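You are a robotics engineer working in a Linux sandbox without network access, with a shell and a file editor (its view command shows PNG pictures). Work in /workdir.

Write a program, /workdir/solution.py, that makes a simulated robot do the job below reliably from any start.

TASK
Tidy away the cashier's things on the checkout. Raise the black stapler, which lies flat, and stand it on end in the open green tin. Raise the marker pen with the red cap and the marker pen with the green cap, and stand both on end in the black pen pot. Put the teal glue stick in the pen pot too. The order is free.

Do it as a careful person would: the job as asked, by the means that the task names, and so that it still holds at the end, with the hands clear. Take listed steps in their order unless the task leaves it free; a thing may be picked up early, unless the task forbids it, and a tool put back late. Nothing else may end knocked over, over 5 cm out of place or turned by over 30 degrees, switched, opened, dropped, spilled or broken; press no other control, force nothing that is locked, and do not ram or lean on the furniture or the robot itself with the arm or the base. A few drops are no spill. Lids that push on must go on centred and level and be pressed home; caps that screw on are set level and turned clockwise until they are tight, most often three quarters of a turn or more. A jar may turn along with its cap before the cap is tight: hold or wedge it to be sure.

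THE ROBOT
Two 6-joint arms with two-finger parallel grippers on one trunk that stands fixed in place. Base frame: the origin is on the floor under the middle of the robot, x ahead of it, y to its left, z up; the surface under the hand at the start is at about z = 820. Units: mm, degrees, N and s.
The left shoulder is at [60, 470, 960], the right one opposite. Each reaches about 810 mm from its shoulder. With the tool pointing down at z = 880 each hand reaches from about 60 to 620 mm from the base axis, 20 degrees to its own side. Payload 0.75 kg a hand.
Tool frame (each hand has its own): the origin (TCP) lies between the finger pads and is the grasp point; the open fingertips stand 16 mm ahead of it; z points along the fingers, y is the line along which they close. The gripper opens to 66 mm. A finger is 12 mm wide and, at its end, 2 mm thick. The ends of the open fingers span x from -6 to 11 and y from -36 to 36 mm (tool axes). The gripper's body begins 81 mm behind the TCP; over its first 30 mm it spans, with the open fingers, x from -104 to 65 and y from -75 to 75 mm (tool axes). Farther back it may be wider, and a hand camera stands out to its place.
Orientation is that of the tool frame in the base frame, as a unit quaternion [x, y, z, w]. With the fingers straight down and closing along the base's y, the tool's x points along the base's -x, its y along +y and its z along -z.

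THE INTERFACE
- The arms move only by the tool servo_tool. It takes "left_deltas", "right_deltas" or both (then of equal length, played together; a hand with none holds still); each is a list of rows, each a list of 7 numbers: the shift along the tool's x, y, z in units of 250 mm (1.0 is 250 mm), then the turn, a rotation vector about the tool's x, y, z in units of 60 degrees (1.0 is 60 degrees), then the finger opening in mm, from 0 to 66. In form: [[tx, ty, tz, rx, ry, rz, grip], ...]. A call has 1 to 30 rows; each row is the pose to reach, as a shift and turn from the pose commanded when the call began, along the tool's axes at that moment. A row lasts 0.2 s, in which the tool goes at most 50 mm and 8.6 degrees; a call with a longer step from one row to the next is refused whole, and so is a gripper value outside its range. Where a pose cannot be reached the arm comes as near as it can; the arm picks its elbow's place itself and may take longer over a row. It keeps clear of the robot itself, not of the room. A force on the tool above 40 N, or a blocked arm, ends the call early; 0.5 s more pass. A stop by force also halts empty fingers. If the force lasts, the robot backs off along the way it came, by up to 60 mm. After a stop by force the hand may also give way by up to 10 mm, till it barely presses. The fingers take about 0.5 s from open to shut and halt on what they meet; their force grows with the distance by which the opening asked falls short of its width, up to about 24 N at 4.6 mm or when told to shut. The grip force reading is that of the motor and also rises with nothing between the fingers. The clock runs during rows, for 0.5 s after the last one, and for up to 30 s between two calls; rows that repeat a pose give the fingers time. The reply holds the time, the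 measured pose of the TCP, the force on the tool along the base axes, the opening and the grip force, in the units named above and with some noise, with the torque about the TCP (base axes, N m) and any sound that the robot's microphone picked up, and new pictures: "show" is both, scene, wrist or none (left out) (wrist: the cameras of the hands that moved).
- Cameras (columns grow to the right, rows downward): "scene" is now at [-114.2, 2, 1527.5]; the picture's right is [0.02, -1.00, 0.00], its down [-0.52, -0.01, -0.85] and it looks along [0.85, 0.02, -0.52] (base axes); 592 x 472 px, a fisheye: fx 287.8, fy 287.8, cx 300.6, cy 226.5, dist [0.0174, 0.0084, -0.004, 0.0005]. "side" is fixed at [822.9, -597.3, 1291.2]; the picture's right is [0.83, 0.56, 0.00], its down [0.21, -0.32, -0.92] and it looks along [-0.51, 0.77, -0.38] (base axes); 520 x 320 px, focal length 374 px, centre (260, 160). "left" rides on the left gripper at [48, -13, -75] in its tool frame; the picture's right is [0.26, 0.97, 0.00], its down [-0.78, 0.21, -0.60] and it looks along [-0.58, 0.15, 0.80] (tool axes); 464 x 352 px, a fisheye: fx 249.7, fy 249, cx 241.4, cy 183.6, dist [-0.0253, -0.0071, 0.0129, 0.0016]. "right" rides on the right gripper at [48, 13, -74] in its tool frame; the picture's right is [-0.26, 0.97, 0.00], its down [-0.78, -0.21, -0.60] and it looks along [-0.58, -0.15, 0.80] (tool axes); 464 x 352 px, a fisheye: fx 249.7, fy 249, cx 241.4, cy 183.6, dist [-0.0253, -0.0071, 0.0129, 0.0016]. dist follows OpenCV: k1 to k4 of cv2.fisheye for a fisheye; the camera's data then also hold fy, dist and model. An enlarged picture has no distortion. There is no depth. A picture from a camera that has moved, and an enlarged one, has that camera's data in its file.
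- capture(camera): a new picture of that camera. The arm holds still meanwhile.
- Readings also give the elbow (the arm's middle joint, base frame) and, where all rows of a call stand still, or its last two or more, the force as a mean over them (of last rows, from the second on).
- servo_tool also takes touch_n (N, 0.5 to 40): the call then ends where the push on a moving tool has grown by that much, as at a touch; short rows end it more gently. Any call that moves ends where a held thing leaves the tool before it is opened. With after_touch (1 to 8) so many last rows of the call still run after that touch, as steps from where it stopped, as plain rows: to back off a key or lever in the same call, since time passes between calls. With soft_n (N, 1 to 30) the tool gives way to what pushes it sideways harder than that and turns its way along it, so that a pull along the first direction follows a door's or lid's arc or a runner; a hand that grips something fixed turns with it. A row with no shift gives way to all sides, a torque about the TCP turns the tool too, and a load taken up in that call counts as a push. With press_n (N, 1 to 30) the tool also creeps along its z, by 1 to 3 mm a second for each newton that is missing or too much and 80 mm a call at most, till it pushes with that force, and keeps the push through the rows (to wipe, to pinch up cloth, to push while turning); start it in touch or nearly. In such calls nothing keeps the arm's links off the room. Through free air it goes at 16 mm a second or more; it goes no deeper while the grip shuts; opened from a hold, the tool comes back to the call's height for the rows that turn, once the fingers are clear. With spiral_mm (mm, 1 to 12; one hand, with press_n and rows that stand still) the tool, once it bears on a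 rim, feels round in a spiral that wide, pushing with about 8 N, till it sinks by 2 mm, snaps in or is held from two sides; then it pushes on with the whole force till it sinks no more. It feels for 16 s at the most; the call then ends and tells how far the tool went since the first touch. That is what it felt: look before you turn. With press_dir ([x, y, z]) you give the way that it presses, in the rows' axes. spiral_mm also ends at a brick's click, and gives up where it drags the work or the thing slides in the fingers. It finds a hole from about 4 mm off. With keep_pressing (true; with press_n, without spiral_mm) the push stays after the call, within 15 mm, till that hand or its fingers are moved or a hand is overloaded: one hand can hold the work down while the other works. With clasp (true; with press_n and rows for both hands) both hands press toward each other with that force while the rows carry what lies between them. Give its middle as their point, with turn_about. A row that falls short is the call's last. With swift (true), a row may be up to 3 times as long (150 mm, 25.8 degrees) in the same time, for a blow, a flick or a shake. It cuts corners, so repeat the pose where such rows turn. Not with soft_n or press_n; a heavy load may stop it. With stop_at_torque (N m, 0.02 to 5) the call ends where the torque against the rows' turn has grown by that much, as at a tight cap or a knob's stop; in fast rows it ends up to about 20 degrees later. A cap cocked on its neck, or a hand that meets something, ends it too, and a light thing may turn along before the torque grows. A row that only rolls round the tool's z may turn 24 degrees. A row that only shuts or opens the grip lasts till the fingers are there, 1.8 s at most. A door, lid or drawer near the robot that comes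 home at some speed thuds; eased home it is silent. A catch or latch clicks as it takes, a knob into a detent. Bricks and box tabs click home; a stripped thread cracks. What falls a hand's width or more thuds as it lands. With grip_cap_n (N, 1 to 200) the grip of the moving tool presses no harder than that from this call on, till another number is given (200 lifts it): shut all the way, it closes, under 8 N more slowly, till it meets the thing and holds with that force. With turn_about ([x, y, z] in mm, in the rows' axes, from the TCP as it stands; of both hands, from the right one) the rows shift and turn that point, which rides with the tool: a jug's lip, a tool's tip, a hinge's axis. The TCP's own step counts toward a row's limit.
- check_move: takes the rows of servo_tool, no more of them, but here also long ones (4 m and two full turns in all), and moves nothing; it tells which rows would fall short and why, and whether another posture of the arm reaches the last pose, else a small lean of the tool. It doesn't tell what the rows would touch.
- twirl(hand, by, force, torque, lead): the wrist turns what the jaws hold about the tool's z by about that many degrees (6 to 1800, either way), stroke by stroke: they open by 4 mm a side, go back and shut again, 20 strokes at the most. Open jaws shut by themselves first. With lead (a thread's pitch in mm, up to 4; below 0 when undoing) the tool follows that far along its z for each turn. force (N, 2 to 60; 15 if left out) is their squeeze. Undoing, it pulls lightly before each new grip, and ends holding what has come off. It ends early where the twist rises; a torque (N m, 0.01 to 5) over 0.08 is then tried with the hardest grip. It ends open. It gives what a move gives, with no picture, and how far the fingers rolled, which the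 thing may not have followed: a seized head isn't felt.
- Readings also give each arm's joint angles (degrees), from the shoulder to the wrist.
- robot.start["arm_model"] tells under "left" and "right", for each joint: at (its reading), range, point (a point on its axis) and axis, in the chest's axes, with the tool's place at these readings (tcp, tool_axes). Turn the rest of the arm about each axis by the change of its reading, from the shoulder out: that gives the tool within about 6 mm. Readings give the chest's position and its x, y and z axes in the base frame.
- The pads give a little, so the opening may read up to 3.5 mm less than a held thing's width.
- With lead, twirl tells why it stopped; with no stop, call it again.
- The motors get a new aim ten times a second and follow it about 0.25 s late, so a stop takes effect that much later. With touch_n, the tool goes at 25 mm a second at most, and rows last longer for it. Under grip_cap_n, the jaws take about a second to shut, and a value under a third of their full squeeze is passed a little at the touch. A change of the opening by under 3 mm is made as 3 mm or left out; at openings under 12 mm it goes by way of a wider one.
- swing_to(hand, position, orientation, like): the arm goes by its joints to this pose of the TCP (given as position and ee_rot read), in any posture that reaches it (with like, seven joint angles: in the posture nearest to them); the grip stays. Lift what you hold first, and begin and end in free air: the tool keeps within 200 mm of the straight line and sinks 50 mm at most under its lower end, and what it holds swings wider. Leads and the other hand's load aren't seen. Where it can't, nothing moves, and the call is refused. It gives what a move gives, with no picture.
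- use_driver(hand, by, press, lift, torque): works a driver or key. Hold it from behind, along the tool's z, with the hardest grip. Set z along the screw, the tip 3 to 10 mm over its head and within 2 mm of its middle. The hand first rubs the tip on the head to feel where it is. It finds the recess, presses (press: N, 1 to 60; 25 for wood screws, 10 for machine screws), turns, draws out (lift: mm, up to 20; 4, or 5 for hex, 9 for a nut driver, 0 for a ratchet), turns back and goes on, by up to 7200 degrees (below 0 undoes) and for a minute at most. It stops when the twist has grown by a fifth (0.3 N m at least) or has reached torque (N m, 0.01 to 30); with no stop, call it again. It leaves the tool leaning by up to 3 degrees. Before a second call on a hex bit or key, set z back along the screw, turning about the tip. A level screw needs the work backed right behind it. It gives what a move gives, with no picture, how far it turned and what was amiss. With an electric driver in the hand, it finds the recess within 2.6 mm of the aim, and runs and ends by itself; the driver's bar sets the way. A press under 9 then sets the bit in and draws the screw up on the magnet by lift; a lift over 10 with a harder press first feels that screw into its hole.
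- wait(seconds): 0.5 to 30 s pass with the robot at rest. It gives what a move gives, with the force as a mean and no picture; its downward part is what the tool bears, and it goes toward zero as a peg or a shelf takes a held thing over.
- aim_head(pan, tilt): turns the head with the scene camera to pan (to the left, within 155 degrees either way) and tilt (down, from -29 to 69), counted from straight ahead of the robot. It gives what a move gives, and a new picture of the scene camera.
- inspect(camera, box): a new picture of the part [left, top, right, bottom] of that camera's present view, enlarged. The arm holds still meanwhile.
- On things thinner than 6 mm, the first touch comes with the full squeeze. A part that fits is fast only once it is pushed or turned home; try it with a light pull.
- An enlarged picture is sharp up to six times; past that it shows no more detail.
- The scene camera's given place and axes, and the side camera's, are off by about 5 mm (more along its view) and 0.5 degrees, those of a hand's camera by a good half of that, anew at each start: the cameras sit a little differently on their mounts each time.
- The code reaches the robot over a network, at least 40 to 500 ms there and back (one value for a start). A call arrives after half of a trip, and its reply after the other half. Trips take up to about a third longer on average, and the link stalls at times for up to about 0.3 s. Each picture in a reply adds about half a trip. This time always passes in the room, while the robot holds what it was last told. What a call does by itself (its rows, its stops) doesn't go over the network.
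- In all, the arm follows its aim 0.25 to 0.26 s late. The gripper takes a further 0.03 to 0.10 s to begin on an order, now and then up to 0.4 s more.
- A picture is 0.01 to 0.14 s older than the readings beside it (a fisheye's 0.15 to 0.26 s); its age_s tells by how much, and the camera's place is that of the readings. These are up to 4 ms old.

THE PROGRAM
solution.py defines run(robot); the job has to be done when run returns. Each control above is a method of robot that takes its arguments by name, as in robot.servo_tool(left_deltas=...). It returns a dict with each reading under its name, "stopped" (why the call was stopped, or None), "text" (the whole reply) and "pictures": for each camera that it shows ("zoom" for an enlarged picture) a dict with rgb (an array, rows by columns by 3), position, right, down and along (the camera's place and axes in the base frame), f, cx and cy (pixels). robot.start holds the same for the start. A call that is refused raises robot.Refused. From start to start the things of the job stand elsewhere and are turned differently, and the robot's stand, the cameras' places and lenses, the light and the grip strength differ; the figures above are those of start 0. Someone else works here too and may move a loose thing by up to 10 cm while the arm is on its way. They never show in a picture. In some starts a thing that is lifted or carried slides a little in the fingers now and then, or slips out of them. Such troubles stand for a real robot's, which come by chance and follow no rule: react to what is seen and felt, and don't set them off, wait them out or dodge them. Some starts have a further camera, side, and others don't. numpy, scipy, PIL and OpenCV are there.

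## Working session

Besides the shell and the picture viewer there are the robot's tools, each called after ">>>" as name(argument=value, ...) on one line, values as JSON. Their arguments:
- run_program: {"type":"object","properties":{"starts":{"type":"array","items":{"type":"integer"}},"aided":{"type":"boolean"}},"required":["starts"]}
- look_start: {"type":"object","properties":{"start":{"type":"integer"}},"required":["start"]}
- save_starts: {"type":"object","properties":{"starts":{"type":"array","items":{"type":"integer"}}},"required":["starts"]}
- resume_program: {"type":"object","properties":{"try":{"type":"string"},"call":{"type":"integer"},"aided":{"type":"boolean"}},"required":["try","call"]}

Start 0 reads:
clock: 0.0
left_position: [262.7, 124.0, 1103.2]
left_ee_rot: [0.001, 1.0, 0.006, -0.004]
left_wrist_force: [1.0, -1.0, 0.8]
left_moment: [0.05, 0.0, 0.03]
left_gripper_width: 66.0
left_grasp_force: 0.1
left_joint angles: [59.6, 9.7, 0.0, 69.2, 0.0, 101.9, 59.5]
left_elbow: [115.1, 375.8, 1246.0]
right_position: [265.5, -116.7, 1103.8]
right_ee_rot: [-0.001, 1.0, -0.005, -0.004]
right_wrist_force: [-0.8, 0.3, 0.9]
right_moment: [-0.02, 0.02, 0.03]
right_gripper_width: 66.0
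right_grasp_force: 0.1
right_joint angles: [59.8, 11.4, 0.0, 66.9, 0.1, 102.5, 59.7]
right_elbow: [119.0, -368.0, 1241.9]
chest position: [-0.1, -0.1, 960.0]
chest axes: [[1.0, 0.0, 0.0], [0.0, 1.0, 0.0], [0.0, 0.0, 1.0]]
head pan, tilt: [1.3, 31.4]
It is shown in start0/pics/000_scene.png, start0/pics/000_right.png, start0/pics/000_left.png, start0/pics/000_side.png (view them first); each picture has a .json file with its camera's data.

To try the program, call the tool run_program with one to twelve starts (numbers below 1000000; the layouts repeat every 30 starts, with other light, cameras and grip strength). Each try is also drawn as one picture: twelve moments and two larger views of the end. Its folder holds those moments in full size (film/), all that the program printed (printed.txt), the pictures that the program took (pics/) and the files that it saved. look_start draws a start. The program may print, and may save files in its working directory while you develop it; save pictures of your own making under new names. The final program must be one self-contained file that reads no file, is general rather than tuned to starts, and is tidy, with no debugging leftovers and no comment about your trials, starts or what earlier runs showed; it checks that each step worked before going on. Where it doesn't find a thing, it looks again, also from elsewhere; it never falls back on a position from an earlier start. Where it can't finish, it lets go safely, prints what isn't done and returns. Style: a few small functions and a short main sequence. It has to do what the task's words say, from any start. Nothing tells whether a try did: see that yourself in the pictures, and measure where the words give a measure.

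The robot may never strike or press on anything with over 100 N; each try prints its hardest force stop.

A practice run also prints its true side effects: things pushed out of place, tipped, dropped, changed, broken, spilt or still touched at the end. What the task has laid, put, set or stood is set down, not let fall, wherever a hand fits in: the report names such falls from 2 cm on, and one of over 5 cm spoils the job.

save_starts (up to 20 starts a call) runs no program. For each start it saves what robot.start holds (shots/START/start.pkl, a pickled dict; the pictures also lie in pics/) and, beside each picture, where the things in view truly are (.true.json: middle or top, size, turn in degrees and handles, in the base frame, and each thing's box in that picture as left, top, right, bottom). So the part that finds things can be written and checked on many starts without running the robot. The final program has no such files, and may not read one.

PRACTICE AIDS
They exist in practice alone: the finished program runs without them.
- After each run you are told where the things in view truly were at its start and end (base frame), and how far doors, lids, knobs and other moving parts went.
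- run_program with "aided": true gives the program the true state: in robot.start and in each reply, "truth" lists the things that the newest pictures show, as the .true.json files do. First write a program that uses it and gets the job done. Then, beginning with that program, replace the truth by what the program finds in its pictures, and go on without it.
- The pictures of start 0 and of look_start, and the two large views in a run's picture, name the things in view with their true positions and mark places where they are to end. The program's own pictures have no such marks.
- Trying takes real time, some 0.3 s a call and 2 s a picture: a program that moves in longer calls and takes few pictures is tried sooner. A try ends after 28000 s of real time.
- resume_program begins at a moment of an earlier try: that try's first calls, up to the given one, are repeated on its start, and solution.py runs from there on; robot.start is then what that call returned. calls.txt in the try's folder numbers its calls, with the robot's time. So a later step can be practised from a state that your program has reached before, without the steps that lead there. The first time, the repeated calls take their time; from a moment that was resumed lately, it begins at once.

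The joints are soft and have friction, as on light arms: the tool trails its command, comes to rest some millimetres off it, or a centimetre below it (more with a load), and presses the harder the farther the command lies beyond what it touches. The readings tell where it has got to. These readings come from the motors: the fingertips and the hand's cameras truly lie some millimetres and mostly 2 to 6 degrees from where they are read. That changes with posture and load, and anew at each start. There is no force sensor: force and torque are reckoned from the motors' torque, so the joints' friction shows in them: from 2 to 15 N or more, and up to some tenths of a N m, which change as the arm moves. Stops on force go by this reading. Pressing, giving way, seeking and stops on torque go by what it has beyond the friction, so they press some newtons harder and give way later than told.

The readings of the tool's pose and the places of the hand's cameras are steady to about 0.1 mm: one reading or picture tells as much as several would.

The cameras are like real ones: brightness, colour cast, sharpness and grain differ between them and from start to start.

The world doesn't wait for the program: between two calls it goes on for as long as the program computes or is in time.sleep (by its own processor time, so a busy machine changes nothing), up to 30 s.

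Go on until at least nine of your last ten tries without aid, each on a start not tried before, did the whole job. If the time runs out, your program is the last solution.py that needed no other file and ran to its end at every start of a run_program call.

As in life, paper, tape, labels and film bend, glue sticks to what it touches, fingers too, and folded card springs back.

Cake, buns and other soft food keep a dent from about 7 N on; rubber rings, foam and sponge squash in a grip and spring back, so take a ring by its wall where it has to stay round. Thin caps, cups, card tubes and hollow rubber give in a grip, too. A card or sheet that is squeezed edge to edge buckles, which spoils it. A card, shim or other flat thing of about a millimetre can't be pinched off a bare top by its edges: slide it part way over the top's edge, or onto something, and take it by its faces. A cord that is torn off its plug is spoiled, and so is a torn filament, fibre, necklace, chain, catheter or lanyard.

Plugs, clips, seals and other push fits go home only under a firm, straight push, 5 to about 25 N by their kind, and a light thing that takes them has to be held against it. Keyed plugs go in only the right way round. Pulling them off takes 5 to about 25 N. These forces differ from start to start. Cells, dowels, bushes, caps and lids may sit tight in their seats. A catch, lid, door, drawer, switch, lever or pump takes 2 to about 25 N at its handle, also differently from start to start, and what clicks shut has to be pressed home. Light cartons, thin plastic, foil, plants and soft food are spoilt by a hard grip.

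```bash
cd /workdir; ls -laR . | head -50; for f in start0/pics/*.json; do echo $f; cat $f; echo; done; nproc; free -g; python3 -c "import cv2, scipy, numpy, sys; print(cv2.__version__, scipy.__version__, numpy.__version__, sys.version)"; pip list 2>/dev/null
```

```text
.:
total 16
drwxr-xr-x  4 agent agent 4096 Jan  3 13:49 .
drwxr-xr-x 22 root  root  4096 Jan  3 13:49 ..
drwxr-xr-x  2 agent agent 4096 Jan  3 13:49 pics
drwxr-xr-x  3 agent agent 4096 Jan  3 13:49 start0

./pics:
total 8
drwxr-xr-x 2 agent agent 4096 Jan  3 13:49 .
drwxr-xr-x 4 agent agent 4096 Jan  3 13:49 ..

./start0:
total 12
drwxr-xr-x 3 agent agent 4096 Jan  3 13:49 .
drwxr-xr-x 4 agent agent 4096 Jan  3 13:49 ..
drwxr-xr-x 2 agent agent 4096 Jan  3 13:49 pics

./start0/pics:
total 1216
drwxr-xr-x 2 agent agent   4096 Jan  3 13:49 .
drwxr-xr-x 3 agent agent   4096 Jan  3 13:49 ..
-rw-r--r-- 1 agent agent    272 Jan  1  1970 000_left.json
-rw-r--r-- 1 agent agent 205533 Jan  1  1970 000_left.png
-rw-r--r-- 1 agent agent    273 Jan  1  1970 000_right.json
-rw-r--r-- 1 agent agent 239194 Jan  1  1970 000_right.png
-rw-r--r-- 1 agent agent    269 Jan  1  1970 000_scene.json
-rw-r--r-- 1 agent agent 484188 Jan  1  1970 000_scene.png
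-rw-r--r-- 1 agent agent    195 Jan  1  1970 000_side.json
-rw-r--r-- 1 agent agent 281417 Jan  1  1970 000_side.png
start0/pics/000_left.json
{"position": [217.0, 110.1, 1177.5], "right": [-0.2548, 0.967, 0.0134], "down": [0.7809, 0.1975, 0.5926], "along": [0.5704, 0.1615, -0.8054], "f": 249.7, "cx": 241.4, "cy": 183.6, "fy": 249.0, "dist": [-0.0253, -0.0071, 0.0129, 0.0016], "model": "fisheye", "age_s": 0.259}
start0/pics/000_right.json
{"position": [217.0, -103.1, 1178.7], "right": [0.2542, 0.967, -0.012], "down": [0.7806, -0.1978, 0.5929], "along": [0.571, -0.1602, -0.8052], "f": 249.7, "cx": 241.4, "cy": 183.6, "fy": 249.0, "dist": [-0.0253, -0.0071, 0.0129, 0.0016], "model": "fisheye", "age_s": 0.229}
start0/pics/000_scene.json
{"position": [-114.2, 2.0, 1527.5], "right": [0.0221, -0.9998, 0.0], "down": [-0.5214, -0.0115, -0.8532], "along": [0.853, 0.0189, -0.5215], "f": 287.8, "cx": 300.6, "cy": 226.5, "fy": 287.8, "dist": [0.0174, 0.0084, -0.004, 0.0005], "model": "fisheye", "age_s": 0.223}
start0/pics/000_side.json
{"position": [822.9, -597.3, 1291.2], "right": [0.8306, 0.5568, 0.0], "down": [0.2125, -0.317, -0.9243], "along": [-0.5146, 0.7678, -0.3817], "f": 373.5, "cx": 260.0, "cy": 160.0, "age_s": 0.107}
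2
               total        used        free      shared  buff/cache   available
Mem:               3           0           3           0           0           3
Swap:              0           0           0
4.12.0 1.16.1 2.3.5 3.13.15 (main, Aug  5 2026, 12:25:43) [GCC 15.3.0]
```

View /workdir/start0/pics/000_scene.png

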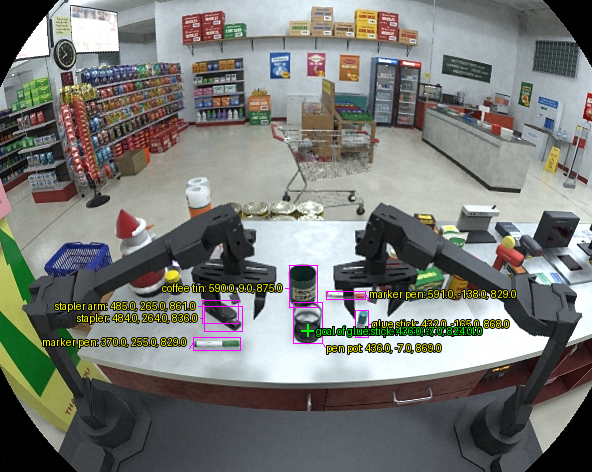

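View /workdir/start0/pics/000_right.png

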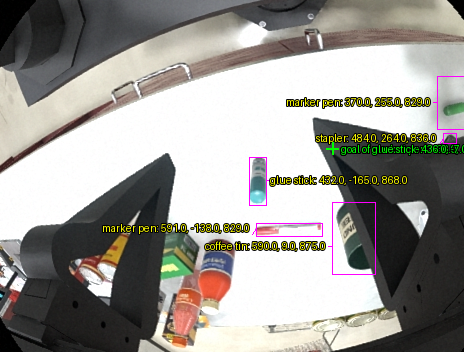

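View /workdir/start0/pics/000_left.png

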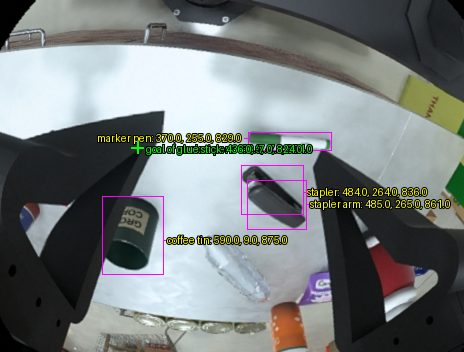

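View /workdir/start0/pics/000_side.png

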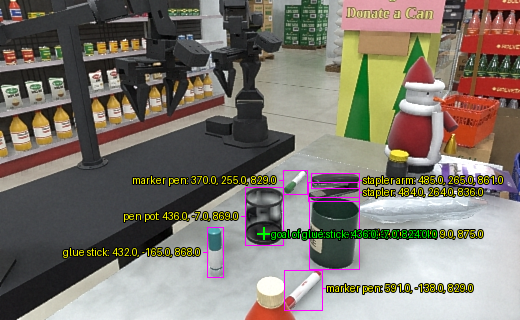

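>>> save_starts(starts=[0,1,2,3,4,5,6,7,8,9,10,11,12,13,14,15,16,17,18,19])

```text
shots/0: start.pkl, pics/000_scene.true.json, pics/000_right.true.json, pics/000_left.true.json, pics/000_side.true.json
shots/1: start.pkl, pics/000_scene.true.json, pics/000_right.true.json, pics/000_left.true.json, pics/000_side.true.json
shots/2: start.pkl, pics/000_scene.true.json, pics/000_right.true.json, pics/000_left.true.json, pics/000_side.true.json
shots/3: start.pkl, pics/000_scene.true.json, pics/000_right.true.json, pics/000_left.true.json, pics/000_side.true.json
shots/4: start.pkl, pics/000_scene.true.json, pics/000_right.true.json, pics/000_left.true.json, pics/000_side.true.json
shots/5: start.pkl, pics/000_scene.true.json, pics/000_right.true.json, pics/000_left.true.json, pics/000_side.true.json
shots/6: start.pkl, pics/000_scene.true.json, pics/000_right.true.json, pics/000_left.true.json, pics/000_side.true.json
shots/7: start.pkl, pics/000_scene.true.json, pics/000_right.true.json, pics/000_left.true.json, pics/000_side.true.json
shots/8: start.pkl, pics/000_scene.true.json, pics/000_right.true.json, pics/000_left.true.json, pics/000_side.true.json
shots/9: start.pkl, pics/000_scene.true.json, pics/000_right.true.json, pics/000_left.true.json, pics/000_side.true.json
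shots/10: start.pkl, pics/000_scene.true.json, pics/000_right.true.json, pics/000_left.true.json, pics/000_side.true.json
shots/11: start.pkl, pics/000_scene.true.json, pics/000_right.true.json, pics/000_left.true.json, pics/000_side.true.json
shots/12: start.pkl, pics/000_scene.true.json, pics/000_right.true.json, pics/000_left.true.json, pics/000_side.true.json
shots/13: start.pkl, pics/000_scene.true.json, pics/000_right.true.json, pics/000_left.true.json, pics/000_side.true.json
shots/14: start.pkl, pics/000_scene.true.json, pics/000_right.true.json, pics/000_left.true.json, pics/000_side.true.json
shots/15: start.pkl, pics/000_scene.true.json, pics/000_right.true.json, pics/000_left.true.json, pics/000_side.true.json
shots/16: start.pkl, pics/000_scene.true.json, pics/000_right.true.json, pics/000_left.true.json, pics/000_side.true.json
shots/17: start.pkl, pics/000_scene.true.json, pics/000_right.true.json, pics/000_left.true.json, pics/000_side.true.json
shots/18: start.pkl, pics/000_scene.true.json, pics/000_right.true.json, pics/000_left.true.json, pics/000_side.true.json
shots/19: start.pkl, pics/000_scene.true.json, pics/000_right.true.json, pics/000_left.true.json, pics/000_side.true.json
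```

```bash
cd /workdir; ls -R shots/0; cat shots/0/pics/000_scene.true.json; echo; python3 -c "
import pickle, numpy as np
d=pickle.load(open('shots/0/start.pkl','rb'))
for k,v in d.items():
    if k=='pictures':
        for c,p in v.items():
            print(c,{a:(b.shape if hasattr(b,'shape') and a=='rgb' else b) for a,b in p.items()})
    else: print(k,':',v)
"
```

```text
shots/0:
pics
start.pkl

shots/0/pics:
000_left.json
000_left.png
000_left.true.json
000_right.json
000_right.png
000_right.true.json
000_scene.json
000_scene.png
000_scene.true.json
000_side.json
000_side.png
000_side.true.json
{"time_s": 0.0, "things": [{"name": "stapler", "centre": [484.0, 264.0, 836.0], "size": [150.0, 38.0, 32.0], "yaw": 57.0, "tilt": 0, "foot_top_z": [820.0, 852.0], "box": [204, 306, 242, 331]}, {"name": "marker pen", "centre": [370.0, 255.0, 829.0], "size": [135.0, 20.0, 18.0], "yaw": -82.0, "tilt": 0, "foot_top_z": [820.0, 838.0], "box": [193, 337, 240, 350]}, {"name": "pot of pens", "top": [436.0, -7.0, 824.0], "size": [55.0, 55.0], "yaw": 14.0}, {"name": "marker pen", "centre": [591.0, -138.0, 829.0], "size": [135.0, 20.0, 18.0], "yaw": -95.0, "tilt": 0, "foot_top_z": [820.0, 838.0], "box": [326, 291, 365, 299]}, {"name": "glue stick", "centre": [432.0, -165.0, 868.0], "size": [25.0, 24.0, 97.0], "yaw": -113.0, "tilt": 0, "foot_top_z": [820.0, 917.0], "box": [355, 310, 368, 337]}, {"name": "pen pot", "centre": [436.0, -7.0, 869.0], "size": [80.0, 80.0, 98.0], "yaw": 14.0, "tilt": 0, "foot_top_z": [820.0, 918.0], "box": [293, 302, 322, 343]}, {"name": "stapler arm", "centre": [485.0, 265.0, 861.0], "handles": [[462.0, 230.0, 876.0]], "moves": "turns", "axis": [0.84, -0.54, 0.0], "pivot": [516.0, 313.0, 844.0], "now": -0.0, "shut_open": [0.0, 9.0], "box": [202, 300, 238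, 323]}, {"name": "coffee tin", "centre": [590.0, 9.0, 875.0], "size": [90.0, 90.0, 110.0], "yaw": -69.0, "tilt": 0, "foot_top_z": [820.0, 930.0], "box": [289, 265, 317, 307]}]}
stopped : None
text : clock: 0.0
left_position: [262.7, 124.0, 1103.2]
left_ee_rot: [0.001, 1.0, 0.006, -0.004]
left_wrist_force: [1.0, -1.0, 0.8]
left_moment: [0.05, 0.0, 0.03]
left_gripper_width: 66.0
left_grasp_force: 0.1
left_joint angles: [59.6, 9.7, 0.0, 69.2, 0.0, 101.9, 59.5]
left_elbow: [115.1, 375.8, 1246.0]
right_position: [265.5, -116.7, 1103.8]
right_ee_rot: [-0.001, 1.0, -0.005, -0.004]
right_wrist_force: [-0.8, 0.3, 0.9]
right_moment: [-0.02, 0.02, 0.03]
right_gripper_width: 66.0
right_grasp_force: 0.1
right_joint angles: [59.8, 11.4, 0.0, 66.9, 0.1, 102.5, 59.7]
right_elbow: [119.0, -368.0, 1241.9]
chest position: [-0.1, -0.1, 960.0]
chest axes: [[1.0, 0.0, 0.0], [0.0, 1.0, 0.0], [0.0, 0.0, 1.0]]
head pan, tilt: [1.3, 31.4]
clock : 0.0
left_position : [262.7, 124.0, 1103.2]
left_ee_rot : [0.001, 1.0, 0.006, -0.004]
left_wrist_force : [1.0, -1.0, 0.8]
left_moment : [0.05, 0.0, 0.03]
left_gripper_width : 66.0
left_grasp_force : 0.1
left_joint angles : [59.6, 9.7, 0.0, 69.2, 0.0, 101.9, 59.5]
left_elbow : [115.1, 375.8, 1246.0]
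right_position : [265.5, -116.7, 1103.8]
right_ee_rot : [-0.001, 1.0, -0.005, -0.004]
right_wrist_force : [-0.8, 0.3, 0.9]
right_moment : [-0.02, 0.02, 0.03]
right_gripper_width : 66.0
right_grasp_force : 0.1
right_joint angles : [59.8, 11.4, 0.0, 66.9, 0.1, 102.5, 59.7]
right_elbow : [119.0, -368.0, 1241.9]
chest position : [-0.1, -0.1, 960.0]
chest axes : [[1.0, 0.0, 0.0], [0.0, 1.0, 0.0], [0.0, 0.0, 1.0]]
head pan, tilt : [1.3, 31.4]
scene {'position': array([-114.2,    2. , 1527.5]), 'right': array([ 0.0221, -0.9998,  0.    ]), 'down': array([-0.5214, -0.0115, -0.8532]), 'along': array([ 0.853 ,  0.0189, -0.5215]), 'f': 287.8, 'cx': 300.6, 'cy': 226.5, 'fy': 287.8, 'dist': array([ 0.0174,  0.0084, -0.004 ,  0.0005]), 'model': 'fisheye', 'age_s': 0.223, 'rgb': (472, 592, 3)}
right {'position': array([ 217. , -103.1, 1178.7]), 'right': array([ 0.2542,  0.967 , -0.012 ]), 'down': array([ 0.7806, -0.1978,  0.5929]), 'along': array([ 0.571 , -0.1602, -0.8052]), 'f': 249.7, 'cx': 241.4, 'cy': 183.6, 'fy': 249.0, 'dist': array([-0.0253, -0.0071,  0.0129,  0.0016]), 'model': 'fisheye', 'age_s': 0.229, 'rgb': (352, 464, 3)}
left {'position': array([ 217. ,  110.1, 1177.5]), 'right': array([-0.2548,  0.967 ,  0.0134]), 'down': array([0.7809, 0.1975, 0.5926]), 'along': array([ 0.5704,  0.1615, -0.8054]), 'f': 249.7, 'cx': 241.4, 'cy': 183.6, 'fy': 249.0, 'dist': array([-0.0253, -0.0071,  0.0129,  0.0016]), 'model': 'fisheye', 'age_s': 0.259, 'rgb': (352, 464, 3)}
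side {'position': array([ 822.9, -597.3, 1291.2]), 'right': array([0.8306, 0.5568, 0.    ]), 'down': array([ 0.2125, -0.317 , -0.9243]), 'along': array([-0.5146,  0.7678, -0.3817]), 'f': 373.5, 'cx': 260.0, 'cy': 160.0, 'age_s': 0.107, 'rgb': (320, 520, 3)}
arm_model : {'left': {'at': [59.61, 9.72, 0.0, 69.24, 0.04, 101.87, 59.51], 'range': [[-175.0, 175.0], [-104.0, 70.0], [0.0, 0.0], [2.0, 178.0], [-175.0, 175.0], [-105.0, 126.0], [-175.0, 175.0]], 'point': [[60.0, 470.0, -48.1], [60.0, 470.0, 0.0], [60.0, 470.0, 0.0], [115.3, 375.7, 285.6], [214.6, 206.4, 324.0], [264.3, 121.7, 343.1], [263.4, 123.0, 238.4]], 'axis': [[0.0, 0.0, -1.0], [0.8626, 0.5059, 0.0], [0.0, 0.0, 0.0], [0.8626, 0.5059, 0.0], [-0.4965, 0.8466, -0.1916], [0.8627, 0.5058, -0.0008], [0.008, -0.0121, 0.9999]], 'slides': [False, False, False, False, False, False, False], 'tcp': [262.8, 124.1, 143.4], 'tool_axes': [[-1.0, 0.001, 0.0072], [0.0011, 0.9999, 0.0121], [-0.0072, 0.0121, -0.9999]]}, 'right': {'at': [59.8, 11.37, 0.0, 66.85, 0.07, 102.51, 59.68], 'range': [[-175.0, 175.0], [-104.0, 70.0], [0.0, 0.0], [2.0, 178.0], [-175.0, 175.0], [-105.0, 126.0], [-175.0, 175.0]], 'point': [[60.0, -470.0, -48.0], [60.0, -470.0, 0.0], [60.0, -470.0, 0.0], [119.1, -368.4, 282.4], [217.6, -199.2, 323.2], [266.8, -114.6, 343.6], [266.1, -115.7, 238.9]], 'axis': [[0.0, 0.0, 1.0], [-0.8643, 0.503, 0.0], [0.0, 0.0, 0.0], [-0.8643, 0.503, 0.0], [0.4924, 0.8461, 0.2042], [-0.8644, 0.5028, 0.0013], [-0.0075, -0.0103, -0.9999]], 'slides': [False, False, False, False, False, False, False], 'tcp': [265.4, -116.7, 143.9], 'tool_axes': [[-1.0, -0.0015, 0.0067], [-0.0016, 0.9999, -0.0103], [-0.0067, -0.0103, -0.9999]]}}
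```

>>> save_starts(starts=[20,21,22,23,24,25,26,27,28,29,30,31,32,33,34,35,36,37,38,39])

```text
shots/20: start.pkl, pics/000_scene.true.json, pics/000_right.true.json, pics/000_left.true.json, pics/000_side.true.json
shots/21: start.pkl, pics/000_scene.true.json, pics/000_right.true.json, pics/000_left.true.json, pics/000_side.true.json
shots/22: start.pkl, pics/000_scene.true.json, pics/000_right.true.json, pics/000_left.true.json, pics/000_side.true.json
shots/23: start.pkl, pics/000_scene.true.json, pics/000_right.true.json, pics/000_left.true.json, pics/000_side.true.json
shots/24: start.pkl, pics/000_scene.true.json, pics/000_right.true.json, pics/000_left.true.json, pics/000_side.true.json
shots/25: start.pkl, pics/000_scene.true.json, pics/000_right.true.json, pics/000_left.true.json, pics/000_side.true.json
shots/26: start.pkl, pics/000_scene.true.json, pics/000_right.true.json, pics/000_left.true.json, pics/000_side.true.json
shots/27: start.pkl, pics/000_scene.true.json, pics/000_right.true.json, pics/000_left.true.json, pics/000_side.true.json
shots/28: start.pkl, pics/000_scene.true.json, pics/000_right.true.json, pics/000_left.true.json, pics/000_side.true.json
shots/29: start.pkl, pics/000_scene.true.json, pics/000_right.true.json, pics/000_left.true.json, pics/000_side.true.json
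shots/30: start.pkl, pics/000_scene.true.json, pics/000_right.true.json, pics/000_left.true.json, pics/000_side.true.json
shots/31: start.pkl, pics/000_scene.true.json, pics/000_right.true.json, pics/000_left.true.json, pics/000_side.true.json
shots/32: start.pkl, pics/000_scene.true.json, pics/000_right.true.json, pics/000_left.true.json, pics/000_side.true.json
shots/33: start.pkl, pics/000_scene.true.json, pics/000_right.true.json, pics/000_left.true.json, pics/000_side.true.json
shots/34: start.pkl, pics/000_scene.true.json, pics/000_right.true.json, pics/000_left.true.json, pics/000_side.true.json
shots/35: start.pkl, pics/000_scene.true.json, pics/000_right.true.json, pics/000_left.true.json, pics/000_side.true.json
shots/36: start.pkl, pics/000_scene.true.json, pics/000_right.true.json, pics/000_left.true.json, pics/000_side.true.json
shots/37: start.pkl, pics/000_scene.true.json, pics/000_right.true.json, pics/000_left.true.json, pics/000_side.true.json
shots/38: start.pkl, pics/000_scene.true.json, pics/000_right.true.json, pics/000_left.true.json, pics/000_side.true.json
shots/39: start.pkl, pics/000_scene.true.json, pics/000_right.true.json, pics/000_left.true.json, pics/000_side.true.json
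```

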